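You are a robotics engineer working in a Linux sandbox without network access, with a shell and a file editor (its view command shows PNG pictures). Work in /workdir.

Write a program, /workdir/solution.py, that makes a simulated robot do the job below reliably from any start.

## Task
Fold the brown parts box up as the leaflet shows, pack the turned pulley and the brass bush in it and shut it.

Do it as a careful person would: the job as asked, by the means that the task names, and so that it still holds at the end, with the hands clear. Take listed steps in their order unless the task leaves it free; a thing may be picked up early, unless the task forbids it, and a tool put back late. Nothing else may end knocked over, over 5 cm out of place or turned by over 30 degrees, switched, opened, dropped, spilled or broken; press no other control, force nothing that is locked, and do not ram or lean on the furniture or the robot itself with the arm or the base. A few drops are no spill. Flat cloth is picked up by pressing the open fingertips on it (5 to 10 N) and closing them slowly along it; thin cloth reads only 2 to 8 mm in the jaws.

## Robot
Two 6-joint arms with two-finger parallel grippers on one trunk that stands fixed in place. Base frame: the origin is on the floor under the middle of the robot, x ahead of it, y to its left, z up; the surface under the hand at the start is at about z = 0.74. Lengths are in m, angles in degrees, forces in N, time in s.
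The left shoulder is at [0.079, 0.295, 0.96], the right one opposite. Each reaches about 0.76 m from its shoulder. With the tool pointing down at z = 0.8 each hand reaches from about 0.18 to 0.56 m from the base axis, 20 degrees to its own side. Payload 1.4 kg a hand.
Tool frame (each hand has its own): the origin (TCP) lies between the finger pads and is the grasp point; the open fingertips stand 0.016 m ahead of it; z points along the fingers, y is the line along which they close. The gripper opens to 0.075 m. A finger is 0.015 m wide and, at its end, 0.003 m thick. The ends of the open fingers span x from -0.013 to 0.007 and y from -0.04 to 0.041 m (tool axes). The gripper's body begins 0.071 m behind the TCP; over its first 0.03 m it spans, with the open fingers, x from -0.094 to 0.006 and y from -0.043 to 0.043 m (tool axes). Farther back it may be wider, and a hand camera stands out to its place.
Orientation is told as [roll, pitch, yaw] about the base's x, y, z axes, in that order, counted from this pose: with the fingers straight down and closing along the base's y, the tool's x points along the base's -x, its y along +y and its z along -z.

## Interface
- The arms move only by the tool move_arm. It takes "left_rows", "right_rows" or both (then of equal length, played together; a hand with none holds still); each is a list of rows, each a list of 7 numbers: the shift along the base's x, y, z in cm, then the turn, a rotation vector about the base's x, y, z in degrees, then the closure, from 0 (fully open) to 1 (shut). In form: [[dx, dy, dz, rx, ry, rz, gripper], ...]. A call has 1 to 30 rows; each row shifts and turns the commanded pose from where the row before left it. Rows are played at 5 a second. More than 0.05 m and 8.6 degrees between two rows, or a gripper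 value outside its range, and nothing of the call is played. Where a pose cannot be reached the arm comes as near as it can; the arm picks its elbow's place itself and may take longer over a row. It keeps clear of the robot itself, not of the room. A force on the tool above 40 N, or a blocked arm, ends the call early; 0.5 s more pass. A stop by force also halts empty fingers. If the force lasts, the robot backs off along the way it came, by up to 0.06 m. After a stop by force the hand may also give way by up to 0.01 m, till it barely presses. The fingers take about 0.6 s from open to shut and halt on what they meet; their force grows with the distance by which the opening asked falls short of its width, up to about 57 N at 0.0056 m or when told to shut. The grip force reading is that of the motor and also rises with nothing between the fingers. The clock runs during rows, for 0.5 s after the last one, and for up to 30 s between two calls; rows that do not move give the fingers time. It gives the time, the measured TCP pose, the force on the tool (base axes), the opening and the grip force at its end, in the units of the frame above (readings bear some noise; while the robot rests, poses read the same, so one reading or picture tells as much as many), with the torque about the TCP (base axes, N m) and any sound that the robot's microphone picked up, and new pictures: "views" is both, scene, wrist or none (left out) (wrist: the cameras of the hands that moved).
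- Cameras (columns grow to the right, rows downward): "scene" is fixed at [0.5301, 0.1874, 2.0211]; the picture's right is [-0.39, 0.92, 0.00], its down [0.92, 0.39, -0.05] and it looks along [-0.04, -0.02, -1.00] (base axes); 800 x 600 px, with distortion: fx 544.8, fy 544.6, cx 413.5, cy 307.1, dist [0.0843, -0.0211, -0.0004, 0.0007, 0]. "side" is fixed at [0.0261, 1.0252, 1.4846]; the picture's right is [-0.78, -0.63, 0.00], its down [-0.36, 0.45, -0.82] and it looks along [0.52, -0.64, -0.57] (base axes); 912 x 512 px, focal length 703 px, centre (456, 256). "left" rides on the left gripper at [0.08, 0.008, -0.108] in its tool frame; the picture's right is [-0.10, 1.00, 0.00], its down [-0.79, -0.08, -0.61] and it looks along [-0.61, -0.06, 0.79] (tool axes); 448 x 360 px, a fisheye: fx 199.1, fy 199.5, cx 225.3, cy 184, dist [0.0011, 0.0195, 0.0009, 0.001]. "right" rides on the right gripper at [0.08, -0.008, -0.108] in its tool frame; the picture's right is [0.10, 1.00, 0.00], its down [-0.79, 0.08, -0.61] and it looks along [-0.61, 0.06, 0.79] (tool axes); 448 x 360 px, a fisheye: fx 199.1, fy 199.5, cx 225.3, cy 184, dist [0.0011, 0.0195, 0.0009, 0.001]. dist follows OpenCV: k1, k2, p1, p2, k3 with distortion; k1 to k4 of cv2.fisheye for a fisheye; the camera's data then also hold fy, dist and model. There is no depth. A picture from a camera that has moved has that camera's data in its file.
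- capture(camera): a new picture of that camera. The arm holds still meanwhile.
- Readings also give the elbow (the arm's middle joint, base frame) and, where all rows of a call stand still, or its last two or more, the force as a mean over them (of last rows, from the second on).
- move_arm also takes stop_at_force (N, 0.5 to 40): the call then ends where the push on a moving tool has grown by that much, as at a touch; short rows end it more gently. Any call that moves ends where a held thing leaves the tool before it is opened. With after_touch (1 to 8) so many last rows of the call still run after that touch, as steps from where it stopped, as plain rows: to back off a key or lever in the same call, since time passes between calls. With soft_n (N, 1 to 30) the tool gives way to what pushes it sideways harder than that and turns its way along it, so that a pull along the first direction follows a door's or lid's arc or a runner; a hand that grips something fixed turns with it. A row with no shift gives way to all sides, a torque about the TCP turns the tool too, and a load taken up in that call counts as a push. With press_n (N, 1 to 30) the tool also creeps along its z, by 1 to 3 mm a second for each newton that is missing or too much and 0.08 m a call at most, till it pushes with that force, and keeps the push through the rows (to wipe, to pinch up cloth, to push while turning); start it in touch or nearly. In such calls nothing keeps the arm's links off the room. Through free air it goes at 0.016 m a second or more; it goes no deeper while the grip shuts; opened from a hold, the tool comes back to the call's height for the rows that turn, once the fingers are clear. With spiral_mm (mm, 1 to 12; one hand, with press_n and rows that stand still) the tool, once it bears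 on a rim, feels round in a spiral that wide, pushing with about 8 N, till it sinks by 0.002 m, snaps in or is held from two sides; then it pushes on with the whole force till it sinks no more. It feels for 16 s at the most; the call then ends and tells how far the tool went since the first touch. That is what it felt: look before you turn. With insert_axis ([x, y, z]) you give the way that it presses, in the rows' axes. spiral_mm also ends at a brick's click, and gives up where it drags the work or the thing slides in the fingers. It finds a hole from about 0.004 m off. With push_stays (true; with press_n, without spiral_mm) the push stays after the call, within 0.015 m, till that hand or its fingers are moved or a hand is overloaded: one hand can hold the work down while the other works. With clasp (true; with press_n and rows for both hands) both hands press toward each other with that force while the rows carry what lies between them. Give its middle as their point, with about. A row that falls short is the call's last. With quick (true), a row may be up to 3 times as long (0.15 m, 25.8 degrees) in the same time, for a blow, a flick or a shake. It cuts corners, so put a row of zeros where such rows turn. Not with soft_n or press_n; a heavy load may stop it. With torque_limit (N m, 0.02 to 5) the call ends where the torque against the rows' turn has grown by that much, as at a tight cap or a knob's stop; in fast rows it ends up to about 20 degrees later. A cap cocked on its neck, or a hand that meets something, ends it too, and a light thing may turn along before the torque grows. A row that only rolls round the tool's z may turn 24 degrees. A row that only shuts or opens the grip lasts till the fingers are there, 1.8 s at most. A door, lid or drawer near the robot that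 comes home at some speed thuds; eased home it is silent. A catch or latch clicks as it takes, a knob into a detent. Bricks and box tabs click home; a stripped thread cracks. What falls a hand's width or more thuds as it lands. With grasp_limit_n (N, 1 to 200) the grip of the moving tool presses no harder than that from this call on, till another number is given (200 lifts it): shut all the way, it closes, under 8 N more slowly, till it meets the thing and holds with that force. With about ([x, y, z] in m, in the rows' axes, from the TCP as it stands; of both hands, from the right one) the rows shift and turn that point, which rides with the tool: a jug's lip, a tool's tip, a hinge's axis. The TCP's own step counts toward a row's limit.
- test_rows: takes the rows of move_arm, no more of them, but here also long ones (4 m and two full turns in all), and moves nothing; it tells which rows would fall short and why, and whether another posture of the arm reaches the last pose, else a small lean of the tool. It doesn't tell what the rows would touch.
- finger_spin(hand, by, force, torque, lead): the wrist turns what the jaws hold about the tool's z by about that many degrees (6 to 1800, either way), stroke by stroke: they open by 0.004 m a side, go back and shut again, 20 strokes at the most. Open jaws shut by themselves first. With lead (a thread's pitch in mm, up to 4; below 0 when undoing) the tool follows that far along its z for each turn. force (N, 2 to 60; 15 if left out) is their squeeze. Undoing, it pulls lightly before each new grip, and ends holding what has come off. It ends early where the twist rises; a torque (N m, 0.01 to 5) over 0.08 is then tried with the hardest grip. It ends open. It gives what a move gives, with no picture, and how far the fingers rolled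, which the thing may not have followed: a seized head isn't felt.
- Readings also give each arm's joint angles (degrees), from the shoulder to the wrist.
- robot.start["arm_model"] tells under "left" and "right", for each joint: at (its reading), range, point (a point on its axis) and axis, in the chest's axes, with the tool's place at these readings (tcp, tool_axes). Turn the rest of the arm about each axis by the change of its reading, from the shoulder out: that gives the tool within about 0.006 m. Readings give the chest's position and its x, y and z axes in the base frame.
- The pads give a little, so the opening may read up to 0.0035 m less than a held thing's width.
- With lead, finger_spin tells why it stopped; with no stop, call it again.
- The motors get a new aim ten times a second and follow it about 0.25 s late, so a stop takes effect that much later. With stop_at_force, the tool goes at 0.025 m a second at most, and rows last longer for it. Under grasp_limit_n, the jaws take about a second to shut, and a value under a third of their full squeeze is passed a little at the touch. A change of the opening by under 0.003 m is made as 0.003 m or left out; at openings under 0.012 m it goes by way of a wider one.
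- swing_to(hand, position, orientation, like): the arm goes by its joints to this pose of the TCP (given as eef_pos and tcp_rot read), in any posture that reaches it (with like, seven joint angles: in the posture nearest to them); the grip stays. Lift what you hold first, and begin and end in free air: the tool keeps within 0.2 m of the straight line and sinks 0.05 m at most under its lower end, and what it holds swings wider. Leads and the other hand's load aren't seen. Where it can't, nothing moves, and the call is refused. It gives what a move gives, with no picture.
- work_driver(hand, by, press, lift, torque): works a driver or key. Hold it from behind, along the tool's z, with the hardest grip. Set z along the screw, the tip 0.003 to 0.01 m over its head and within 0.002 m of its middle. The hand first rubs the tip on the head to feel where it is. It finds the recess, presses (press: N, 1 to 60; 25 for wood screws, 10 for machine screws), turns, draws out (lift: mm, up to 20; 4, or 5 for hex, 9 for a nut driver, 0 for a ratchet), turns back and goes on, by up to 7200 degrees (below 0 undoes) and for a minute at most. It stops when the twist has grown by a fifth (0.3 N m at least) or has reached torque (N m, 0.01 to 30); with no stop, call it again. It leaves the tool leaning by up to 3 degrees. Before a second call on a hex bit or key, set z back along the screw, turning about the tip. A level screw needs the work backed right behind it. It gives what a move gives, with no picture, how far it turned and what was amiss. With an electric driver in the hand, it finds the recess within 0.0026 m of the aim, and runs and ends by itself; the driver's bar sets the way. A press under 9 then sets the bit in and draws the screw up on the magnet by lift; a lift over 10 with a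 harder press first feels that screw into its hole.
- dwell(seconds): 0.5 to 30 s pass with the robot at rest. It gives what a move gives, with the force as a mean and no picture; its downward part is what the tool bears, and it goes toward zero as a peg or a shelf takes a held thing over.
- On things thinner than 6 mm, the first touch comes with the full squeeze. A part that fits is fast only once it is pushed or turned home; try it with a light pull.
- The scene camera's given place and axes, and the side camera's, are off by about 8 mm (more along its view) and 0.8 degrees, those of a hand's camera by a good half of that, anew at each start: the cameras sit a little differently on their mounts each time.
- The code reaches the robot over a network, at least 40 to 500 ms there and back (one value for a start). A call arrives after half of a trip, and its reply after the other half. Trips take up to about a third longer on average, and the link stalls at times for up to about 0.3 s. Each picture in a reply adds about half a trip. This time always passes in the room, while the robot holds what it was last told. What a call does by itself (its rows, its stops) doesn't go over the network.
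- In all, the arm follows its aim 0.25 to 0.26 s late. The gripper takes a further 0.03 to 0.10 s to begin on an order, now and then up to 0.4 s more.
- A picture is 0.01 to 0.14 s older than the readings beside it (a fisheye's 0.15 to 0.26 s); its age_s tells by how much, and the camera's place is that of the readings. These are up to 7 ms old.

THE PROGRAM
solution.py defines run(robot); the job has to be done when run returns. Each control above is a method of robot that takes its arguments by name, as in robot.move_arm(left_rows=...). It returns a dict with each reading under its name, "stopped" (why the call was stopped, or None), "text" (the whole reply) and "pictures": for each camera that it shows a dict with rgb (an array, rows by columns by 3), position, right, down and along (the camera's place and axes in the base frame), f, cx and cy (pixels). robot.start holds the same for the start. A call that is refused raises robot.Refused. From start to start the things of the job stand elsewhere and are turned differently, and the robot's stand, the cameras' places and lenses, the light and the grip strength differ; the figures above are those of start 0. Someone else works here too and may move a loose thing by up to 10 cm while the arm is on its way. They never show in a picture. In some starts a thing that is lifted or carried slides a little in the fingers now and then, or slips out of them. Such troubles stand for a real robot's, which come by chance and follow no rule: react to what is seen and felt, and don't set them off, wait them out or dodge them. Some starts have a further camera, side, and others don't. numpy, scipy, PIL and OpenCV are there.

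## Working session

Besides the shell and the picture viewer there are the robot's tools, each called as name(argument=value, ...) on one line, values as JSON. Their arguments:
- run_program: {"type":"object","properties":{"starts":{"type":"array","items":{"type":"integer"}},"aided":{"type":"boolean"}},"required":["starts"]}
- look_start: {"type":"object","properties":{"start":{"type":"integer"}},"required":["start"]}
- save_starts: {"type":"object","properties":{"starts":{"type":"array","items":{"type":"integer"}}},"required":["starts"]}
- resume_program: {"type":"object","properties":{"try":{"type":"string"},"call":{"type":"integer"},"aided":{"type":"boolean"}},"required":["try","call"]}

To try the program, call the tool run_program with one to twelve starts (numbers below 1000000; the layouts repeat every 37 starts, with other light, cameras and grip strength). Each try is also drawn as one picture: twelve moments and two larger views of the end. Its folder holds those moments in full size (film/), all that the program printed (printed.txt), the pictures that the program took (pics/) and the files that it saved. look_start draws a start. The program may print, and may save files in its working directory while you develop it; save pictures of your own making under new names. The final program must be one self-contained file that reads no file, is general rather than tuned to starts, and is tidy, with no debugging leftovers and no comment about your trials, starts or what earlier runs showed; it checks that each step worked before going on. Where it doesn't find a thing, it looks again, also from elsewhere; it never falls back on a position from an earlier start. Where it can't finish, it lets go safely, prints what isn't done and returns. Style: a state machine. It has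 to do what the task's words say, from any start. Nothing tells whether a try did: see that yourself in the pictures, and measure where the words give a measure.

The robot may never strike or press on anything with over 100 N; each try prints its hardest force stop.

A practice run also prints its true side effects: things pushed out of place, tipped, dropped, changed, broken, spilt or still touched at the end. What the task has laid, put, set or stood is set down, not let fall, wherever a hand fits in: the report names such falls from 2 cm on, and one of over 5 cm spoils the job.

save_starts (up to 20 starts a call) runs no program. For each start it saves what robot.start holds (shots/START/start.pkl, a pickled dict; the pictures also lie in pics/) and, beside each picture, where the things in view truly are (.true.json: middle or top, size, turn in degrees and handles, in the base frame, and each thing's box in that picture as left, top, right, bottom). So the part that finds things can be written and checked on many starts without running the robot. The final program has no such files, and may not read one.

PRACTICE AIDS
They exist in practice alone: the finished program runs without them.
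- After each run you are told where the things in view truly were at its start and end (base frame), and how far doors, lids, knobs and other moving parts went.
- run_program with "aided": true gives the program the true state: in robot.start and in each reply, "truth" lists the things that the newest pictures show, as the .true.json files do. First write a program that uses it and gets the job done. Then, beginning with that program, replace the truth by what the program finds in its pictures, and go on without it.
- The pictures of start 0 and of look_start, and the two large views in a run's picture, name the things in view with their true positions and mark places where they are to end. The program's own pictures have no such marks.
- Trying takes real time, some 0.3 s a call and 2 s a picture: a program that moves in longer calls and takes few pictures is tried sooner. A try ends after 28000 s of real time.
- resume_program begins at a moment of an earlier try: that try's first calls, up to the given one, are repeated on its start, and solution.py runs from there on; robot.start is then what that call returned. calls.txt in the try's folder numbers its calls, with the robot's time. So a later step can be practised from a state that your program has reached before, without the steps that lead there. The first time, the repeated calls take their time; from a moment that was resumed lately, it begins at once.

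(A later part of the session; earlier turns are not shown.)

run_program(starts=[3857,3871,3883,3848,3849,3850,3853,3859,3861,3877,3880,3884], aided=true)

```text
start 3857: the program ran to its end; ended at 1491 s after 584 calls; force stops 0; side effects: none; picture: runs/128_start3857/film.png
truly, at the start (base frame, m): brown parts box middle [0.305, 0.063, 0.741], turned -118.0 degrees; turned pulley middle [0.337, -0.215, 0.748], turned 130.0 degrees; brown parts box inside top [0.307, 0.062, 0.743], turned -118.0 degrees; brass bush middle [0.198, -0.162, 0.749], turned 167.0 degrees; brown parts box back wall middle [0.386, 0.02, 0.741], turned to -0.0 degrees (shut 90.0, open 0.0); brown parts box left side middle [0.362, 0.169, 0.741], turned to -0.0 degrees (shut 90.0, open 0.0); brown parts box front wall middle [0.225, 0.105, 0.741], turned to -0.0 degrees (shut 90.0, open 0.0); brown parts box left back ear middle [0.439, 0.128, 0.741], turned to 0.0 degrees (shut 90.0, open 0.0); brown parts box wall top middle [0.197, 0.12, 0.741], turned to -0.0 degrees (shut 90.0, open 0.0); brown parts box left front ear middle [0.284, 0.21, 0.741], turned to -0.0 degrees (shut 90.0, open 0.0); brown parts box right side middle [0.249, -0.044, 0.741], turned to -0.0 degrees (shut 90.0, open 0.0); brown parts box inner wall middle [0.168, 0.135, 0.741], turned to -0.0 degrees (shut 90.0, open 0.0); brown parts box right back ear middle [0.327, -0.085, 0.741], turned to 0.0 degrees (shut 90.0, open 0.0); brown parts box right front ear middle [0.172, -0.003, 0.741], turned to -0.0 degrees (shut 90.0, open 0.0); brown parts box lid middle [0.461, -0.02, 0.741], turned to -0.0 degrees (shut 90.0, open 0.0); brown parts box left lid wing middle [0.514, 0.074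, 0.741], turned to 0.0 degrees (shut 90.0, open 0.0)
truly, at the end (base frame, m): brown parts box middle [0.354, -0.055, 0.741], turned -1.0 degrees; turned pulley middle [0.313, -0.053, 0.751], turned 112.0 degrees; brown parts box inside top [0.354, -0.053, 0.743], turned -1.0 degrees; brass bush middle [0.381, -0.055, 0.752], turned 147.0 degrees; brown parts box left front ear middle [0.291, -0.113, 0.771], turned to 89.6 degrees (shut 90.0, open 0.0); brown parts box wall top middle [0.353, -0.114, 0.8], turned to 81.3 degrees (shut 90.0, open 0.0); brown parts box front wall middle [0.353, -0.117, 0.771], turned to 89.6 degrees (shut 90.0, open 0.0); brown parts box inner wall middle [0.353, -0.11, 0.772], turned to 97.9 degrees (shut 90.0, open 0.0); brown parts box lid flap middle [0.353, -0.105, 0.776], turned to 88.1 degrees (shut 90.0, open 0.0); brown parts box right front ear middle [0.415, -0.114, 0.771], turned to 89.6 degrees (shut 90.0, open 0.0); brown parts box left side middle [0.262, -0.054, 0.771], turned to 89.2 degrees (shut 90.0, open 0.0); brown parts box left lid wing middle [0.271, -0.05, 0.78], turned to 101.9 degrees (shut 90.0, open 0.0); brown parts box left back ear middle [0.292, 0.004, 0.771], turned to 89.5 degrees (shut 90.0, open 0.0); brown parts box back wall middle [0.355, 0.008, 0.771], turned to 87.8 degrees (shut 90.0, open 0.0); brown parts box lid middle [0.354, -0.048, 0.8], turned to 91.7 degrees (shut 90.0, open 0.0); brown parts box right back ear middle [0.417, 0.003, 0.771], turned to 89.5 degrees (shut 90.0, open 0.0)
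truly, parts that move: brown parts box back wall turns from 90 (shut) to 0 (open) degrees: -0 at the start, -0.9 to 90.4 on the way, 87.8 at the end; brown parts box left side turns from 90 (shut) to 0 (open) degrees: -0 at the start, -0 to 146.7 on the way, 89.2 at the end; brown parts box front wall turns from 90 (shut) to 0 (open) degrees: -0 at the start, -0.7 to 90.8 on the way, 89.6 at the end; brown parts box left back ear turns from 90 (shut) to 0 (open) degrees: 0 at the start, -27.9 to 147.8 on the way, 89.5 at the end; brown parts box wall top turns from 90 (shut) to 0 (open) degrees: -0 at the start, -0 to 97.5 on the way, 81.3 at the end; brown parts box left front ear turns from 90 (shut) to 0 (open) degrees: -0 at the start, -27.9 to 140.3 on the way, 89.6 at the end; brown parts box right side turns from 90 (shut) to 0 (open) degrees: -0 at the start, -0 to 148.4 on the way, 89.6 at the end; brown parts box inner wall turns from 90 (shut) to 0 (open) degrees: -0 at the start, -0 to 102.1 on the way, 97.9 at the end
The box is folded, packed and shut.

start 3871: the program ran to its end; ended at 1666 s after 735 calls; force stops 0; side effects: none; picture: runs/128_start3871/film.png
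truly, at the start (base frame, m): brown parts box middle [0.489, 0.135, 0.741], turned -160.0 degrees; turned pulley middle [0.27, -0.162, 0.748], turned 169.0 degrees; brown parts box inside top [0.49, 0.134, 0.743], turned -160.0 degrees; brass bush middle [0.368, -0.254, 0.749], turned -71.0 degrees; brown parts box right lid wing middle [0.449, -0.07, 0.741], turned to 0.0 degrees (shut 90.0, open 0.0); brown parts box right back ear middle [0.406, 0.012, 0.741], turned to 0.0 degrees (shut 90.0, open 0.0); brown parts box right side middle [0.376, 0.094, 0.741], turned to -0.0 degrees (shut 90.0, open 0.0); brown parts box lid middle [0.549, -0.031, 0.741], turned to -0.0 degrees (shut 90.0, open 0.0); brown parts box lid flap middle [0.577, -0.107, 0.741], turned to -0.0 degrees (shut 90.0, open 0.0); brown parts box back wall middle [0.52, 0.05, 0.741], turned to -0.0 degrees (shut 90.0, open 0.0); brown parts box inner wall middle [0.436, 0.281, 0.741], turned to -0.0 degrees (shut 90.0, open 0.0); brown parts box right front ear middle [0.346, 0.177, 0.741], turned to -0.0 degrees (shut 90.0, open 0.0); brown parts box wall top middle [0.447, 0.251, 0.741], turned to -0.0 degrees (shut 90.0, open 0.0); brown parts box front wall middle [0.458, 0.221, 0.741], turned to -0.0 degrees (shut 90.0, open 0.0); brown parts box left lid wing middle [0.652, 0.004, 0.741], turned to 0.0 degrees (shut 90.0, open 0.0); brown parts box left front ear middle [0.573, 0.259, 0.741], turned to -0.0 degrees (shut 90.0, open 0.0)
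truly, at the end (base frame, m): brown parts box middle [0.361, -0.049, 0.741], turned 2.0 degrees; turned pulley middle [0.321, -0.049, 0.751], turned 109.0 degrees; brown parts box inside top [0.361, -0.047, 0.743], turned 2.0 degrees; brass bush middle [0.383, -0.047, 0.752], turned -70.0 degrees; brown parts box left front ear middle [0.3, -0.109, 0.771], turned to 89.6 degrees (shut 90.0, open 0.0); brown parts box wall top middle [0.363, -0.107, 0.8], turned to 80.5 degrees (shut 90.0, open 0.0); brown parts box front wall middle [0.363, -0.11, 0.771], turned to 89.6 degrees (shut 90.0, open 0.0); brown parts box inner wall middle [0.362, -0.103, 0.772], turned to 98.7 degrees (shut 90.0, open 0.0); brown parts box lid flap middle [0.362, -0.099, 0.775], turned to 87.9 degrees (shut 90.0, open 0.0); brown parts box right front ear middle [0.425, -0.105, 0.771], turned to 89.6 degrees (shut 90.0, open 0.0); brown parts box left side middle [0.269, -0.051, 0.771], turned to 89.3 degrees (shut 90.0, open 0.0); brown parts box left lid wing middle [0.277, -0.047, 0.779], turned to 98.7 degrees (shut 90.0, open 0.0); brown parts box left back ear middle [0.297, 0.008, 0.771], turned to 89.6 degrees (shut 90.0, open 0.0); brown parts box back wall middle [0.359, 0.014, 0.771], turned to 87.8 degrees (shut 90.0, open 0.0); brown parts box lid middle [0.361, -0.042, 0.8], turned to 91.9 degrees (shut 90.0, open 0.0); brown parts box right back ear middle [0.421, 0.012, 0.771], turned to 89.5 degrees (shut 90.0, open 0.0)
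truly, parts that move: brown parts box right lid wing turns from 90 (shut) to 0 (open) degrees: 0 at the start, 0 to 170 on the way, 100.4 at the end; brown parts box right back ear turns from 90 (shut) to 0 (open) degrees: 0 at the start, -27.9 to 147.9 on the way, 89.5 at the end; brown parts box right side turns from 90 (shut) to 0 (open) degrees: -0 at the start, -0 to 147 on the way, 89.6 at the end; brown parts box lid turns from 90 (shut) to 0 (open) degrees: -0 at the start, -0.1 to 91.9 on the way, 91.9 at the end; brown parts box lid flap turns from 90 (shut) to 0 (open) degrees: -0 at the start, -0 to 106.4 on the way, 87.9 at the end; brown parts box back wall turns from 90 (shut) to 0 (open) degrees: -0 at the start, -1.1 to 90.4 on the way, 87.8 at the end; brown parts box inner wall turns from 90 (shut) to 0 (open) degrees: -0 at the start, -0 to 111.9 on the way, 98.7 at the end; brown parts box right front ear turns from 90 (shut) to 0 (open) degrees: -0 at the start, -27.9 to 139.7 on the way, 89.6 at the end
roll: the tabs have not clicked home
pack: the fingers have missed the bush
The box is folded, packed and shut.

start 3883: the program ran to its end; ended at 1617 s after 629 calls; force stops 0; side effects: none; picture: runs/128_start3883/film.png
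truly, at the start (base frame, m): brown parts box middle [0.384, 0.216, 0.741], turned 42.0 degrees; turned pulley middle [0.222, -0.009, 0.748], turned -163.0 degrees; brown parts box inside top [0.383, 0.217, 0.743], turned 42.0 degrees; brass bush middle [0.395, -0.088, 0.749], turned -38.0 degrees; brown parts box back wall middle [0.323, 0.283, 0.741], turned to -0.0 degrees (shut 90.0, open 0.0); brown parts box left back ear middle [0.236, 0.199, 0.741], turned to 0.0 degrees (shut 90.0, open 0.0); brown parts box lid middle [0.265, 0.346, 0.741], turned to -0.0 degrees (shut 90.0, open 0.0); brown parts box left side middle [0.295, 0.134, 0.741], turned to -0.0 degrees (shut 90.0, open 0.0); brown parts box left lid wing middle [0.184, 0.275, 0.741], turned to 0.0 degrees (shut 90.0, open 0.0); brown parts box right back ear middle [0.414, 0.362, 0.741], turned to 0.0 degrees (shut 90.0, open 0.0); brown parts box front wall middle [0.446, 0.149, 0.741], turned to -0.0 degrees (shut 90.0, open 0.0); brown parts box right side middle [0.473, 0.297, 0.741], turned to -0.0 degrees (shut 90.0, open 0.0); brown parts box right lid wing middle [0.343, 0.421, 0.741], turned to 0.0 degrees (shut 90.0, open 0.0); brown parts box left front ear middle [0.355, 0.07, 0.741], turned to -0.0 degrees (shut 90.0, open 0.0); brown parts box lid flap middle [0.211, 0.405, 0.741], turned to -0.0 degrees (shut 90.0, open 0.0); brown parts box wall top middle [0.468, 0.125, 0.741], turned to -0.0 degrees (shut 90.0, open 0.0)
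truly, at the end (base frame, m): brown parts box middle [0.363, -0.061, 0.741], turned 1.0 degrees; turned pulley middle [0.321, -0.061, 0.751], turned 163.0 degrees; brown parts box left front ear middle [0.301, -0.12, 0.771], turned to 89.6 degrees (shut 90.0, open 0.0); brown parts box wall top middle [0.363, -0.12, 0.8], turned to 80.5 degrees (shut 90.0, open 0.0); brown parts box front wall middle [0.363, -0.123, 0.771], turned to 89.6 degrees (shut 90.0, open 0.0); brown parts box inner wall middle [0.363, -0.116, 0.772], turned to 98.7 degrees (shut 90.0, open 0.0); brown parts box lid flap middle [0.363, -0.111, 0.776], turned to 88.1 degrees (shut 90.0, open 0.0); brown parts box right front ear middle [0.426, -0.119, 0.771], turned to 89.6 degrees (shut 90.0, open 0.0); brown parts box left side middle [0.271, -0.062, 0.771], turned to 89.3 degrees (shut 90.0, open 0.0); brown parts box left lid wing middle [0.279, -0.058, 0.779], turned to 100.7 degrees (shut 90.0, open 0.0); brown parts box lid middle [0.363, -0.054, 0.8], turned to 91.7 degrees (shut 90.0, open 0.0); brown parts box left back ear middle [0.3, -0.003, 0.771], turned to 89.5 degrees (shut 90.0, open 0.0); brown parts box back wall middle [0.362, 0.002, 0.771], turned to 87.8 degrees (shut 90.0, open 0.0); brown parts box right back ear middle [0.424, -0.002, 0.771], turned to 89.5 degrees (shut 90.0, open 0.0); brown parts box right lid wing middle [0.447, -0.056, 0.779], turned to 97.4 degrees (shut 90.0, open 0.0); brown parts box right side middle [0.454, -0.06, 0.771], turned to 89.5 degrees (shut 90.0, open 0.0)
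truly, parts that move: brown parts box back wall turns from 90 (shut) to 0 (open) degrees: -0 at the start, -1.8 to 90.4 on the way, 87.8 at the end; brown parts box left back ear turns from 90 (shut) to 0 (open) degrees: 0 at the start, -29.4 to 147.5 on the way, 89.5 at the end; brown parts box lid turns from 90 (shut) to 0 (open) degrees: -0 at the start, -0.1 to 91.7 on the way, 91.7 at the end; brown parts box left side turns from 90 (shut) to 0 (open) degrees: -0 at the start, -0 to 147.4 on the way, 89.3 at the end; brown parts box left lid wing turns from 90 (shut) to 0 (open) degrees: 0 at the start, -0.1 to 170.4 on the way, 100.7 at the end; brown parts box right back ear turns from 90 (shut) to 0 (open) degrees: 0 at the start, -28.5 to 147.3 on the way, 89.5 at the end; brown parts box front wall turns from 90 (shut) to 0 (open) degrees: -0 at the start, -0.1 to 90.9 on the way, 89.6 at the end; brown parts box right side turns from 90 (shut) to 0 (open) degrees: -0 at the start, -0 to 147.2 on the way, 89.5 at the end
The box is folded, packed and shut.

start 3848: the program ran to its end; ended at 1312 s after 609 calls; force stops 0; side effects: none; picture: runs/128_start3848/film.png
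truly, at the start (base frame, m): brown parts box middle [0.43, 0.181, 0.741], turned -91.0 degrees; turned pulley middle [0.38, -0.016, 0.748], turned 135.0 degrees; brown parts box inside top [0.432, 0.181, 0.743], turned -91.0 degrees; brass bush middle [0.573, -0.073, 0.749], turned -153.0 degrees; brown parts box wall top middle [0.307, 0.182, 0.741], turned to -0.0 degrees (shut 90.0, open 0.0); brown parts box front wall middle [0.339, 0.182, 0.741], turned to -0.0 degrees (shut 90.0, open 0.0); brown parts box inner wall middle [0.275, 0.183, 0.741], turned to -0.0 degrees (shut 90.0, open 0.0); brown parts box left front ear middle [0.344, 0.302, 0.741], turned to -0.0 degrees (shut 90.0, open 0.0); brown parts box left side middle [0.432, 0.301, 0.741], turned to -0.0 degrees (shut 90.0, open 0.0); brown parts box right front ear middle [0.341, 0.061, 0.741], turned to -0.0 degrees (shut 90.0, open 0.0); brown parts box right side middle [0.429, 0.06, 0.741], turned to -0.0 degrees (shut 90.0, open 0.0); brown parts box back wall middle [0.521, 0.18, 0.741], turned to -0.0 degrees (shut 90.0, open 0.0); brown parts box left back ear middle [0.519, 0.3, 0.741], turned to 0.0 degrees (shut 90.0, open 0.0); brown parts box right back ear middle [0.516, 0.059, 0.741], turned to 0.0 degrees (shut 90.0, open 0.0); brown parts box lid middle [0.607, 0.178, 0.741], turned to -0.0 degrees (shut 90.0, open 0.0); brown parts box left lid wing middle [0.611, 0.286, 0.741], turned to 0.0 degrees (shut 90.0, open 0.0)
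truly, at the end (base frame, m): brown parts box middle [0.35, -0.057, 0.741], turned -1.0 degrees; turned pulley middle [0.311, -0.056, 0.751], turned 69.0 degrees; brown parts box inside top [0.35, -0.056, 0.743], turned -1.0 degrees; brown parts box left front ear middle [0.286, -0.115, 0.771], turned to 89.6 degrees (shut 90.0, open 0.0); brown parts box wall top middle [0.349, -0.116, 0.8], turned to 81.6 degrees (shut 90.0, open 0.0); brown parts box front wall middle [0.349, -0.119, 0.771], turned to 89.6 degrees (shut 90.0, open 0.0); brown parts box inner wall middle [0.349, -0.112, 0.772], turned to 97.7 degrees (shut 90.0, open 0.0); brown parts box lid flap middle [0.349, -0.108, 0.777], turned to 88.5 degrees (shut 90.0, open 0.0); brown parts box right front ear middle [0.411, -0.117, 0.771], turned to 89.6 degrees (shut 90.0, open 0.0); brown parts box left lid wing middle [0.267, -0.052, 0.78], turned to 100.1 degrees (shut 90.0, open 0.0); brown parts box left side middle [0.258, -0.056, 0.771], turned to 89.2 degrees (shut 90.0, open 0.0); brown parts box left back ear middle [0.288, 0.002, 0.771], turned to 89.5 degrees (shut 90.0, open 0.0); brown parts box back wall middle [0.351, 0.005, 0.771], turned to 87.8 degrees (shut 90.0, open 0.0); brown parts box lid middle [0.35, -0.05, 0.8], turned to 91.2 degrees (shut 90.0, open 0.0); brown parts box right back ear middle [0.413, 0.0, 0.771], turned to 89.5 degrees (shut 90.0, open 0.0); brown parts box right lid wing middle [0.433, -0.055, 0.78], turned to 101.9 degrees (shut 90.0, open 0.0)
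truly, parts that move: brown parts box wall top turns from 90 (shut) to 0 (open) degrees: -0 at the start, -0 to 97.1 on the way, 81.6 at the end; brown parts box front wall turns from 90 (shut) to 0 (open) degrees: -0 at the start, -1.9 to 90.4 on the way, 89.6 at the end; brown parts box inner wall turns from 90 (shut) to 0 (open) degrees: -0 at the start, -0 to 111 on the way, 97.7 at the end; brown parts box left front ear turns from 90 (shut) to 0 (open) degrees: -0 at the start, -29.1 to 139.4 on the way, 89.6 at the end; brown parts box left side turns from 90 (shut) to 0 (open) degrees: -0 at the start, -0 to 147.3 on the way, 89.2 at the end; brown parts box right front ear turns from 90 (shut) to 0 (open) degrees: -0 at the start, -41.2 to 139.6 on the way, 89.6 at the end; brown parts box right side turns from 90 (shut) to 0 (open) degrees: -0 at the start, -0 to 150.3 on the way, 89.5 at the end; brown parts box back wall turns from 90 (shut) to 0 (open) degrees: -0 at the start, -1.5 to 90.4 on the way, 87.8 at the end
The box is folded, packed and shut.

start 3849: the program ran to its end; ended at 1397 s after 572 calls; force stops 0; side effects: none; picture: runs/128_start3849/film.png
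truly, at the start (base frame, m): brown parts box middle [0.419, 0.079, 0.741], turned -121.0 degrees; turned pulley middle [0.302, -0.2, 0.748], turned 146.0 degrees; brown parts box inside top [0.421, 0.078, 0.743], turned -121.0 degrees; brass bush middle [0.331, -0.103, 0.749], turned 164.0 degrees; brown parts box wall top middle [0.314, 0.144, 0.741], turned to -0.0 degrees (shut 90.0, open 0.0); brown parts box inner wall middle [0.287, 0.16, 0.741], turned to -0.0 degrees (shut 90.0, open 0.0); brown parts box front wall middle [0.342, 0.127, 0.741], turned to -0.0 degrees (shut 90.0, open 0.0); brown parts box right front ear middle [0.282, 0.022, 0.741], turned to -0.0 degrees (shut 90.0, open 0.0); brown parts box left front ear middle [0.408, 0.228, 0.741], turned to -0.0 degrees (shut 90.0, open 0.0); brown parts box right side middle [0.356, -0.024, 0.741], turned to -0.0 degrees (shut 90.0, open 0.0); brown parts box left side middle [0.482, 0.182, 0.741], turned to -0.0 degrees (shut 90.0, open 0.0); brown parts box back wall middle [0.497, 0.032, 0.741], turned to -0.0 degrees (shut 90.0, open 0.0); brown parts box right back ear middle [0.431, -0.069, 0.741], turned to 0.0 degrees (shut 90.0, open 0.0); brown parts box left back ear middle [0.557, 0.136, 0.741], turned to 0.0 degrees (shut 90.0, open 0.0); brown parts box lid middle [0.57, -0.013, 0.741], turned to -0.0 degrees (shut 90.0, open 0.0); brown parts box right lid wing middle [0.516, -0.106, 0.741], turned to 0.0 degrees (shut 90.0, open 0.0)
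truly, at the end (base frame, m): brown parts box middle [0.35, -0.061, 0.741], turned -1.0 degrees; turned pulley middle [0.311, -0.062, 0.751], turned 124.0 degrees; brown parts box inside top [0.35, -0.059, 0.743], turned -1.0 degrees; brass bush middle [0.376, -0.06, 0.752], turned 104.0 degrees; brown parts box left front ear middle [0.287, -0.119, 0.771], turned to 89.6 degrees (shut 90.0, open 0.0); brown parts box wall top middle [0.35, -0.12, 0.8], turned to 89.0 degrees (shut 90.0, open 0.0); brown parts box front wall middle [0.35, -0.123, 0.771], turned to 89.5 degrees (shut 90.0, open 0.0); brown parts box inner wall middle [0.35, -0.116, 0.771], turned to 90.3 degrees (shut 90.0, open 0.0); brown parts box lid flap middle [0.35, -0.111, 0.774], turned to 87.4 degrees (shut 90.0, open 0.0); brown parts box right front ear middle [0.411, -0.12, 0.77], turned to 89.6 degrees (shut 90.0, open 0.0); brown parts box left side middle [0.259, -0.06, 0.771], turned to 89.5 degrees (shut 90.0, open 0.0); brown parts box left lid wing middle [0.267, -0.056, 0.779], turned to 99.4 degrees (shut 90.0, open 0.0); brown parts box left back ear middle [0.289, -0.002, 0.771], turned to 89.5 degrees (shut 90.0, open 0.0); brown parts box lid middle [0.351, -0.054, 0.799], turned to 92.4 degrees (shut 90.0, open 0.0); brown parts box back wall middle [0.351, 0.002, 0.771], turned to 87.9 degrees (shut 90.0, open 0.0); brown parts box right back ear middle [0.413, -0.004, 0.77], turned to 89.5 degrees (shut 90.0, open 0.0)
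truly, parts that move: brown parts box wall top turns from 90 (shut) to 0 (open) degrees: -0 at the start, -0 to 97.2 on the way, 89 at the end; brown parts box inner wall turns from 90 (shut) to 0 (open) degrees: -0 at the start, -0 to 110.8 on the way, 90.3 at the end; brown parts box front wall turns from 90 (shut) to 0 (open) degrees: -0 at the start, -0.1 to 90.4 on the way, 89.5 at the end; brown parts box right front ear turns from 90 (shut) to 0 (open) degrees: -0 at the start, -34.3 to 139.5 on the way, 89.6 at the end; brown parts box left front ear turns from 90 (shut) to 0 (open) degrees: -0 at the start, -28.8 to 139.4 on the way, 89.6 at the end; brown parts box right side turns from 90 (shut) to 0 (open) degrees: -0 at the start, -0 to 148.5 on the way, 90.4 at the end; brown parts box left side turns from 90 (shut) to 0 (open) degrees: -0 at the start, -0 to 147.3 on the way, 89.5 at the end; brown parts box back wall turns from 90 (shut) to 0 (open) degrees: -0 at the start, -1.8 to 90.4 on the way, 87.9 at the end
The box is folded, packed and shut.

start 3850: the program ran to its end; ended at 1363 s after 615 calls; force stops 0; side effects: none; picture: runs/128_start3850/film.png
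truly, at the start (base frame, m): brown parts box middle [0.345, 0.261, 0.741], turned 23.0 degrees; turned pulley middle [0.274, -0.133, 0.748], turned -126.0 degrees; brown parts box inside top [0.345, 0.263, 0.743], turned 23.0 degrees; brass bush middle [0.373, 0.022, 0.749], turned 128.0 degrees; brown parts box left front ear middle [0.268, 0.134, 0.741], turned to -0.0 degrees (shut 90.0, open 0.0); brown parts box inner wall middle [0.405, 0.118, 0.741], turned to -0.0 degrees (shut 90.0, open 0.0); brown parts box wall top middle [0.393, 0.148, 0.741], turned to -0.0 degrees (shut 90.0, open 0.0); brown parts box left side middle [0.234, 0.215, 0.741], turned to -0.0 degrees (shut 90.0, open 0.0); brown parts box front wall middle [0.38, 0.178, 0.741], turned to -0.0 degrees (shut 90.0, open 0.0); brown parts box back wall middle [0.31, 0.345, 0.741], turned to -0.0 degrees (shut 90.0, open 0.0); brown parts box left back ear middle [0.2, 0.296, 0.741], turned to 0.0 degrees (shut 90.0, open 0.0); brown parts box right side middle [0.457, 0.308, 0.741], turned to -0.0 degrees (shut 90.0, open 0.0); brown parts box lid middle [0.277, 0.424, 0.741], turned to -0.0 degrees (shut 90.0, open 0.0); brown parts box right back ear middle [0.423, 0.389, 0.741], turned to 0.0 degrees (shut 90.0, open 0.0); brown parts box left lid wing middle [0.177, 0.385, 0.741], turned to 0.0 degrees (shut 90.0, open 0.0); brown parts box right front ear middle [0.49, 0.227, 0.741], turned to -0.0 degrees (shut 90.0, open 0.0)
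truly, at the end (base frame, m): brown parts box middle [0.362, -0.06, 0.741], turned 1.0 degrees; turned pulley middle [0.322, -0.062, 0.751], turned 170.0 degrees; brown parts box inside top [0.362, -0.058, 0.743], turned 1.0 degrees; brass bush middle [0.387, -0.059, 0.752], turned 32.0 degrees; brown parts box left front ear middle [0.301, -0.12, 0.771], turned to 89.6 degrees (shut 90.0, open 0.0); brown parts box wall top middle [0.363, -0.119, 0.8], turned to 80.8 degrees (shut 90.0, open 0.0); brown parts box front wall middle [0.363, -0.122, 0.771], turned to 89.6 degrees (shut 90.0, open 0.0); brown parts box inner wall middle [0.363, -0.115, 0.772], turned to 98.4 degrees (shut 90.0, open 0.0); brown parts box lid flap middle [0.363, -0.11, 0.775], turned to 87.8 degrees (shut 90.0, open 0.0); brown parts box right front ear middle [0.425, -0.117, 0.771], turned to 89.6 degrees (shut 90.0, open 0.0); brown parts box left side middle [0.27, -0.062, 0.771], turned to 89.6 degrees (shut 90.0, open 0.0); brown parts box left lid wing middle [0.278, -0.058, 0.779], turned to 100.0 degrees (shut 90.0, open 0.0); brown parts box lid middle [0.362, -0.053, 0.8], turned to 91.9 degrees (shut 90.0, open 0.0); brown parts box left back ear middle [0.298, -0.003, 0.771], turned to 89.5 degrees (shut 90.0, open 0.0); brown parts box back wall middle [0.36, 0.003, 0.771], turned to 87.8 degrees (shut 90.0, open 0.0); brown parts box right back ear middle [0.423, 0.0, 0.771], turned to 89.5 degrees (shut 90.0, open 0.0)
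truly, parts that move: brown parts box left front ear turns from 90 (shut) to 0 (open) degrees: -0 at the start, -34.5 to 139.2 on the way, 89.6 at the end; brown parts box inner wall turns from 90 (shut) to 0 (open) degrees: -0 at the start, -0 to 107.6 on the way, 98.4 at the end; brown parts box wall top turns from 90 (shut) to 0 (open) degrees: -0 at the start, -0 to 97.2 on the way, 80.8 at the end; brown parts box left side turns from 90 (shut) to 0 (open) degrees: -0 at the start, -0.1 to 148.6 on the way, 89.6 at the end; brown parts box front wall turns from 90 (shut) to 0 (open) degrees: -0 at the start, -0.2 to 90.5 on the way, 89.6 at the end; brown parts box back wall turns from 90 (shut) to 0 (open) degrees: -0 at the start, -0.7 to 90.4 on the way, 87.8 at the end; brown parts box left back ear turns from 90 (shut) to 0 (open) degrees: 0 at the start, -34.4 to 147.8 on the way, 89.5 at the end; brown parts box right side turns from 90 (shut) to 0 (open) degrees: -0 at the start, -0 to 146 on the way, 89.6 at the end
The box is folded, packed and shut.

start 3853: the program ran to its end; ended at 1277 s after 579 calls; force stops 0; side effects: none; picture: runs/128_start3853/film.png
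truly, at the start (base frame, m): brown parts box middle [0.424, 0.133, 0.741], turned -138.0 degrees; turned pulley middle [0.353, -0.094, 0.748], turned -40.0 degrees; brown parts box inside top [0.425, 0.132, 0.743], turned -138.0 degrees; brass bush middle [0.314, -0.29, 0.749], turned -77.0 degrees; brown parts box right back ear middle [0.392, -0.013, 0.741], turned to 0.0 degrees (shut 90.0, open 0.0); brown parts box right lid wing middle [0.463, -0.072, 0.741], turned to 0.0 degrees (shut 90.0, open 0.0); brown parts box right side middle [0.334, 0.053, 0.741], turned to -0.0 degrees (shut 90.0, open 0.0); brown parts box inner wall middle [0.321, 0.249, 0.741], turned to -0.0 degrees (shut 90.0, open 0.0); brown parts box right front ear middle [0.276, 0.118, 0.741], turned to -0.0 degrees (shut 90.0, open 0.0); brown parts box wall top middle [0.342, 0.225, 0.741], turned to -0.0 degrees (shut 90.0, open 0.0); brown parts box left front ear middle [0.455, 0.279, 0.741], turned to -0.0 degrees (shut 90.0, open 0.0); brown parts box back wall middle [0.484, 0.065, 0.741], turned to -0.0 degrees (shut 90.0, open 0.0); brown parts box lid middle [0.541, 0.002, 0.741], turned to -0.0 degrees (shut 90.0, open 0.0); brown parts box front wall middle [0.363, 0.201, 0.741], turned to -0.0 degrees (shut 90.0, open 0.0); brown parts box lid flap middle [0.595, -0.059, 0.741], turned to -0.0 degrees (shut 90.0, open 0.0); leaflet middle [0.626, 0.488, 0.873], turned -104.0 degrees
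truly, at the end (base frame, m): brown parts box middle [0.349, -0.071, 0.741], turned 7.0 degrees; turned pulley middle [0.309, -0.073, 0.751], turned -67.0 degrees; brown parts box inside top [0.349, -0.069, 0.743], turned 7.0 degrees; brass bush middle [0.371, -0.065, 0.752], turned -71.0 degrees; brown parts box left front ear middle [0.294, -0.136, 0.771], turned to 89.6 degrees (shut 90.0, open 0.0); brown parts box wall top middle [0.356, -0.129, 0.8], turned to 80.9 degrees (shut 90.0, open 0.0); brown parts box front wall middle [0.356, -0.132, 0.771], turned to 89.6 degrees (shut 90.0, open 0.0); brown parts box inner wall middle [0.356, -0.125, 0.772], turned to 98.3 degrees (shut 90.0, open 0.0); brown parts box lid flap middle [0.355, -0.12, 0.776], turned to 88.0 degrees (shut 90.0, open 0.0); brown parts box left side middle [0.258, -0.082, 0.771], turned to 89.2 degrees (shut 90.0, open 0.0); brown parts box left lid wing middle [0.266, -0.077, 0.779], turned to 101.5 degrees (shut 90.0, open 0.0); brown parts box right front ear middle [0.418, -0.121, 0.771], turned to 89.6 degrees (shut 90.0, open 0.0); brown parts box lid middle [0.348, -0.063, 0.8], turned to 91.7 degrees (shut 90.0, open 0.0); brown parts box back wall middle [0.341, -0.008, 0.771], turned to 87.8 degrees (shut 90.0, open 0.0); brown parts box left back ear middle [0.279, -0.02, 0.771], turned to 89.5 degrees (shut 90.0, open 0.0); brown parts box right back ear middle [0.403, -0.005, 0.771], turned to 89.5 degrees (shut 90.0, open 0.0)
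truly, parts that move: brown parts box right back ear turns from 90 (shut) to 0 (open) degrees: 0 at the start, -31.6 to 147 on the way, 89.5 at the end; brown parts box right lid wing turns from 90 (shut) to 0 (open) degrees: 0 at the start, 0 to 166.3 on the way, 98.1 at the end; brown parts box right side turns from 90 (shut) to 0 (open) degrees: -0 at the start, -0 to 147.9 on the way, 89.5 at the end; brown parts box inner wall turns from 90 (shut) to 0 (open) degrees: -0 at the start, -0 to 109 on the way, 98.3 at the end; brown parts box right front ear turns from 90 (shut) to 0 (open) degrees: -0 at the start, -31.7 to 140.1 on the way, 89.6 at the end; brown parts box wall top turns from 90 (shut) to 0 (open) degrees: -0 at the start, -0.1 to 97.1 on the way, 80.9 at the end; brown parts box left front ear turns from 90 (shut) to 0 (open) degrees: -0 at the start, -32 to 139.1 on the way, 89.6 at the end; brown parts box back wall turns from 90 (shut) to 0 (open) degrees: -0 at the start, -1 to 90.4 on the way, 87.8 at the end
The box is folded, packed and shut.

start 3859: the program ran to its end; ended at 1393 s after 611 calls; force stops 0; side effects: none; picture: runs/128_start3859/film.png
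truly, at the start (base frame, m): brown parts box middle [0.454, 0.127, 0.741], turned -170.0 degrees; turned pulley middle [0.592, -0.205, 0.748], turned 77.0 degrees; brown parts box inside top [0.454, 0.126, 0.743], turned -170.0 degrees; brass bush middle [0.383, -0.175, 0.749], turned -36.0 degrees; brown parts box inner wall middle [0.427, 0.28, 0.741], turned to -0.0 degrees (shut 90.0, open 0.0); brown parts box wall top middle [0.433, 0.249, 0.741], turned to -0.0 degrees (shut 90.0, open 0.0); brown parts box right front ear middle [0.32, 0.193, 0.741], turned to -0.0 degrees (shut 90.0, open 0.0); brown parts box front wall middle [0.438, 0.217, 0.741], turned to -0.0 degrees (shut 90.0, open 0.0); brown parts box right side middle [0.335, 0.106, 0.741], turned to -0.0 degrees (shut 90.0, open 0.0); brown parts box left front ear middle [0.558, 0.235, 0.741], turned to -0.0 degrees (shut 90.0, open 0.0)
truly, at the end (base frame, m): brown parts box middle [0.365, -0.061, 0.741], turned 0.0 degrees; turned pulley middle [0.326, -0.062, 0.751], turned 116.0 degrees; brown parts box inside top [0.365, -0.06, 0.743], turned 0.0 degrees; brass bush middle [0.388, -0.06, 0.752], turned -57.0 degrees; brown parts box left front ear middle [0.303, -0.12, 0.771], turned to 89.6 degrees (shut 90.0, open 0.0); brown parts box wall top middle [0.365, -0.12, 0.8], turned to 80.6 degrees (shut 90.0, open 0.0); brown parts box front wall middle [0.365, -0.123, 0.771], turned to 89.6 degrees (shut 90.0, open 0.0); brown parts box inner wall middle [0.365, -0.116, 0.772], turned to 98.6 degrees (shut 90.0, open 0.0); brown parts box lid flap middle [0.365, -0.112, 0.776], turned to 88.0 degrees (shut 90.0, open 0.0); brown parts box right front ear middle [0.427, -0.12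, 0.771], turned to 89.6 degrees (shut 90.0, open 0.0); brown parts box left side middle [0.273, -0.062, 0.771], turned to 89.3 degrees (shut 90.0, open 0.0); brown parts box left lid wing middle [0.281, -0.057, 0.779], turned to 98.9 degrees (shut 90.0, open 0.0); brown parts box lid middle [0.365, -0.054, 0.8], turned to 91.8 degrees (shut 90.0, open 0.0); brown parts box left back ear middle [0.302, -0.003, 0.771], turned to 89.5 degrees (shut 90.0, open 0.0); brown parts box back wall middle [0.365, 0.001, 0.771], turned to 87.8 degrees (shut 90.0, open 0.0); brown parts box right back ear middle [0.427, -0.003, 0.771], turned to 89.5 degrees (shut 90.0, open 0.0)
truly, parts that move: brown parts box inner wall turns from 90 (shut) to 0 (open) degrees: -0 at the start, -0 to 109.8 on the way, 98.6 at the end; brown parts box wall top turns from 90 (shut) to 0 (open) degrees: -0 at the start, -0 to 97.5 on the way, 80.6 at the end; brown parts box right front ear turns from 90 (shut) to 0 (open) degrees: -0 at the start, -33.3 to 139.8 on the way, 89.6 at the end; brown parts box front wall turns from 90 (shut) to 0 (open) degrees: -0 at the start, -1.2 to 90.5 on the way, 89.6 at the end; brown parts box right side turns from 90 (shut) to 0 (open) degrees: -0 at the start, -0 to 148.3 on the way, 89.6 at the end; brown parts box left front ear turns from 90 (shut) to 0 (open) degrees: -0 at the start, -27.9 to 139.2 on the way, 89.6 at the end; brown parts box right lid wing turns from 90 (shut) to 0 (open) degrees: 0 at the start, -0.1 to 167.6 on the way, 98.8 at the end; brown parts box right back ear turns from 90 (shut) to 0 (open) degrees: 0 at the start, -33.2 to 147.8 on the way, 89.5 at the end
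The box is folded, packed and shut.

start 3861: the program ran to its end; ended at 1294 s after 584 calls; force stops 0; side effects: none; picture: runs/128_start3861/film.png
truly, at the start (base frame, m): brown parts box middle [0.301, 0.071, 0.741], turned -72.0 degrees; turned pulley middle [0.217, -0.124, 0.748], turned -10.0 degrees; brown parts box inside top [0.302, 0.072, 0.743], turned -72.0 degrees; brass bush middle [0.335, -0.186, 0.749], turned -178.0 degrees; brown parts box right front ear middle [0.255, -0.07, 0.741], turned to -0.0 degrees (shut 90.0, open 0.0); brown parts box right side middle [0.338, -0.043, 0.741], turned to -0.0 degrees (shut 90.0, open 0.0); brown parts box front wall middle [0.214, 0.043, 0.741], turned to -0.0 degrees (shut 90.0, open 0.0); brown parts box wall top middle [0.184, 0.033, 0.741], turned to -0.0 degrees (shut 90.0, open 0.0); brown parts box inner wall middle [0.153, 0.023, 0.741], turned to -0.0 degrees (shut 90.0, open 0.0); brown parts box left side middle [0.263, 0.186, 0.741], turned to -0.0 degrees (shut 90.0, open 0.0); brown parts box left front ear middle [0.18, 0.159, 0.741], turned to -0.0 degrees (shut 90.0, open 0.0); brown parts box back wall middle [0.387, 0.1, 0.741], turned to -0.0 degrees (shut 90.0, open 0.0); brown parts box right back ear middle [0.422, -0.016, 0.741], turned to 0.0 degrees (shut 90.0, open 0.0); brown parts box left back ear middle [0.346, 0.213, 0.741], turned to 0.0 degrees (shut 90.0, open 0.0); brown parts box lid middle [0.468, 0.127, 0.741], turned to -0.0 degrees (shut 90.0, open 0.0); brown parts box left lid wing middle [0.437, 0.23, 0.741], turned to 0.0 degrees (shut 90.0, open 0.0)
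truly, at the end (base frame, m): brown parts box middle [0.353, -0.068, 0.741], turned -2.0 degrees; turned pulley middle [0.317, -0.067, 0.751], turned -60.0 degrees; brass bush middle [0.375, -0.069, 0.752], turned 159.0 degrees; brown parts box left front ear middle [0.289, -0.125, 0.771], turned to 89.6 degrees (shut 90.0, open 0.0); brown parts box wall top middle [0.352, -0.127, 0.8], turned to 80.7 degrees (shut 90.0, open 0.0); brown parts box front wall middle [0.352, -0.13, 0.771], turned to 89.6 degrees (shut 90.0, open 0.0); brown parts box inner wall middle [0.352, -0.123, 0.772], turned to 98.5 degrees (shut 90.0, open 0.0); brown parts box lid flap middle [0.352, -0.118, 0.777], turned to 88.4 degrees (shut 90.0, open 0.0); brown parts box right front ear middle [0.414, -0.129, 0.771], turned to 89.6 degrees (shut 90.0, open 0.0); brown parts box left lid wing middle [0.27, -0.062, 0.78], turned to 100.0 degrees (shut 90.0, open 0.0); brown parts box left side middle [0.262, -0.065, 0.771], turned to 89.4 degrees (shut 90.0, open 0.0); brown parts box lid middle [0.354, -0.061, 0.8], turned to 91.4 degrees (shut 90.0, open 0.0); brown parts box left back ear middle [0.293, -0.008, 0.771], turned to 89.5 degrees (shut 90.0, open 0.0); brown parts box back wall middle [0.355, -0.006, 0.771], turned to 87.8 degrees (shut 90.0, open 0.0); brown parts box right back ear middle [0.418, -0.012, 0.771], turned to 89.5 degrees (shut 90.0, open 0.0); brown parts box right lid wing middle [0.438, -0.067, 0.78], turned to 98.1 degrees (shut 90.0, open 0.0)
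truly, parts that move: brown parts box right front ear turns from 90 (shut) to 0 (open) degrees: -0 at the start, -31.3 to 139.4 on the way, 89.6 at the end; brown parts box right side turns from 90 (shut) to 0 (open) degrees: -0 at the start, -0 to 147.8 on the way, 89.5 at the end; brown parts box front wall turns from 90 (shut) to 0 (open) degrees: -0 at the start, -0.4 to 90.4 on the way, 89.6 at the end; brown parts box wall top turns from 90 (shut) to 0 (open) degrees: -0 at the start, -0 to 97.4 on the way, 80.7 at the end; brown parts box inner wall turns from 90 (shut) to 0 (open) degrees: -0 at the start, -0 to 110.8 on the way, 98.5 at the end; brown parts box left side turns from 90 (shut) to 0 (open) degrees: -0 at the start, -0 to 147.4 on the way, 89.4 at the end; brown parts box left front ear turns from 90 (shut) to 0 (open) degrees: -0 at the start, -29.4 to 140 on the way, 89.6 at the end; brown parts box back wall turns from 90 (shut) to 0 (open) degrees: -0 at the start, -1.3 to 90.4 on the way, 87.8 at the end
The box is folded, packed and shut.

start 3877: the program ran to its end; ended at 1640 s after 718 calls; force stops 0; side effects: none; picture: runs/128_start3877/film.png
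truly, at the start (base frame, m): brown parts box middle [0.38, -0.04, 0.741], turned -109.0 degrees; turned pulley middle [0.439, -0.313, 0.748], turned -30.0 degrees; brown parts box inside top [0.381, -0.04, 0.743], turned -109.0 degrees; brass bush middle [0.318, -0.257, 0.749], turned 129.0 degrees; brown parts box wall top middle [0.264, 0.001, 0.741], turned to -0.0 degrees (shut 90.0, open 0.0); brown parts box front wall middle [0.294, -0.01, 0.741], turned to -0.0 degrees (shut 90.0, open 0.0); brown parts box inner wall middle [0.234, 0.012, 0.741], turned to -0.0 degrees (shut 90.0, open 0.0); brown parts box left front ear middle [0.337, 0.103, 0.741], turned to -0.0 degrees (shut 90.0, open 0.0); brown parts box right front ear middle [0.257, -0.124, 0.741], turned to -0.0 degrees (shut 90.0, open 0.0); brown parts box left side middle [0.42, 0.074, 0.741], turned to -0.0 degrees (shut 90.0, open 0.0); brown parts box right side middle [0.34, -0.154, 0.741], turned to -0.0 degrees (shut 90.0, open 0.0); brown parts box back wall middle [0.466, -0.07, 0.741], turned to -0.0 degrees (shut 90.0, open 0.0); brown parts box left back ear middle [0.502, 0.045, 0.741], turned to 0.0 degrees (shut 90.0, open 0.0); brown parts box right back ear middle [0.423, -0.182, 0.741], turned to 0.0 degrees (shut 90.0, open 0.0); brown parts box right lid wing middle [0.513, -0.201, 0.741], turned to 0.0 degrees (shut 90.0, open 0.0); brown parts box lid middle [0.546, -0.098, 0.741], turned to -0.0 degrees (shut 90.0, open 0.0)
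truly, at the end (base frame, m): brown parts box middle [0.342, -0.143, 0.741], turned 9.0 degrees; turned pulley middle [0.3, -0.146, 0.751], turned -15.0 degrees; brown parts box inside top [0.342, -0.142, 0.743], turned 9.0 degrees; brass bush middle [0.365, -0.138, 0.752], turned 103.0 degrees; brown parts box left front ear middle [0.289, -0.211, 0.771], turned to 89.6 degrees (shut 90.0, open 0.0); brown parts box wall top middle [0.351, -0.201, 0.8], turned to 81.1 degrees (shut 90.0, open 0.0); leaflet middle [0.522, 0.439, 0.873], turned -108.0 degrees; brown parts box front wall middle [0.352, -0.204, 0.771], turned to 89.6 degrees (shut 90.0, open 0.0); brown parts box inner wall middle [0.351, -0.197, 0.772], turned to 98.2 degrees (shut 90.0, open 0.0); brown parts box lid flap middle [0.35, -0.193, 0.777], turned to 88.4 degrees (shut 90.0, open 0.0); brown parts box left side middle [0.251, -0.157, 0.771], turned to 89.2 degrees (shut 90.0, open 0.0); brown parts box left lid wing middle [0.257, -0.152, 0.78], turned to 94.1 degrees (shut 90.0, open 0.0); brown parts box lid middle [0.341, -0.136, 0.8], turned to 91.3 degrees (shut 90.0, open 0.0); brown parts box left back ear middle [0.271, -0.095, 0.771], turned to 89.5 degrees (shut 90.0, open 0.0); brown parts box right lid wing middle [0.425, -0.126, 0.78], turned to 97.2 degrees (shut 90.0, open 0.0); brown parts box back wall middle [0.332, -0.081, 0.771], turned to 87.8 degrees (shut 90.0, open 0.0)
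truly, parts that move: brown parts box wall top turns from 90 (shut) to 0 (open) degrees: -0 at the start, -0 to 97.3 on the way, 81.1 at the end; brown parts box front wall turns from 90 (shut) to 0 (open) degrees: -0 at the start, -0.2 to 91 on the way, 89.6 at the end; brown parts box inner wall turns from 90 (shut) to 0 (open) degrees: -0 at the start, -0 to 110.2 on the way, 98.2 at the end; brown parts box left front ear turns from 90 (shut) to 0 (open) degrees: -0 at the start, -29.2 to 139.6 on the way, 89.6 at the end; brown parts box right front ear turns from 90 (shut) to 0 (open) degrees: -0 at the start, -35.8 to 139.3 on the way, 89.6 at the end; brown parts box left side turns from 90 (shut) to 0 (open) degrees: -0 at the start, -0 to 147.3 on the way, 89.2 at the end; brown parts box right side turns from 90 (shut) to 0 (open) degrees: -0 at the start, -0 to 148.9 on the way, 89.6 at the end; brown parts box back wall turns from 90 (shut) to 0 (open) degrees: -0 at the start, -1.4 to 90.4 on the way, 87.8 at the end
wings: the left wing does not stand
wings: the left wing does not stand
wings: the left wing does not stand
wings: the left wing does not stand
wings: the left wing does not stand
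The box is folded, packed and shut.

start 3880: the program ran to its end; ended at 1319 s after 616 calls; force stops 0; side effects: none; picture: runs/128_start3880/film.png
truly, at the start (base frame, m): brown parts box middle [0.348, 0.081, 0.741], turned -154.0 degrees; turned pulley middle [0.266, -0.115, 0.748], turned 175.0 degrees; brown parts box inside top [0.349, 0.079, 0.743], turned -154.0 degrees; brass bush middle [0.244, -0.22, 0.749], turned -104.0 degrees; brown parts box right lid wing middle [0.33, -0.127, 0.741], turned to 0.0 degrees (shut 90.0, open 0.0); brown parts box lid flap middle [0.462, -0.15, 0.741], turned to -0.0 degrees (shut 90.0, open 0.0); brown parts box lid middle [0.426, -0.077, 0.741], turned to -0.0 degrees (shut 90.0, open 0.0); brown parts box front wall middle [0.308, 0.162, 0.741], turned to -0.0 degrees (shut 90.0, open 0.0); brown parts box right back ear middle [0.279, -0.051, 0.741], turned to 0.0 degrees (shut 90.0, open 0.0); brown parts box wall top middle [0.293, 0.191, 0.741], turned to -0.0 degrees (shut 90.0, open 0.0); brown parts box inner wall middle [0.279, 0.22, 0.741], turned to -0.0 degrees (shut 90.0, open 0.0); brown parts box right front ear middle [0.201, 0.106, 0.741], turned to -0.0 degrees (shut 90.0, open 0.0); brown parts box right side middle [0.24, 0.028, 0.741], turned to -0.0 degrees (shut 90.0, open 0.0); brown parts box left front ear middle [0.417, 0.213, 0.741], turned to -0.0 degrees (shut 90.0, open 0.0); brown parts box back wall middle [0.388, 0.0, 0.741], turned to -0.0 degrees (shut 90.0, open 0.0); brown parts box left side middle [0.456, 0.134, 0.741], turned to -0.0 degrees (shut 90.0, open 0.0)
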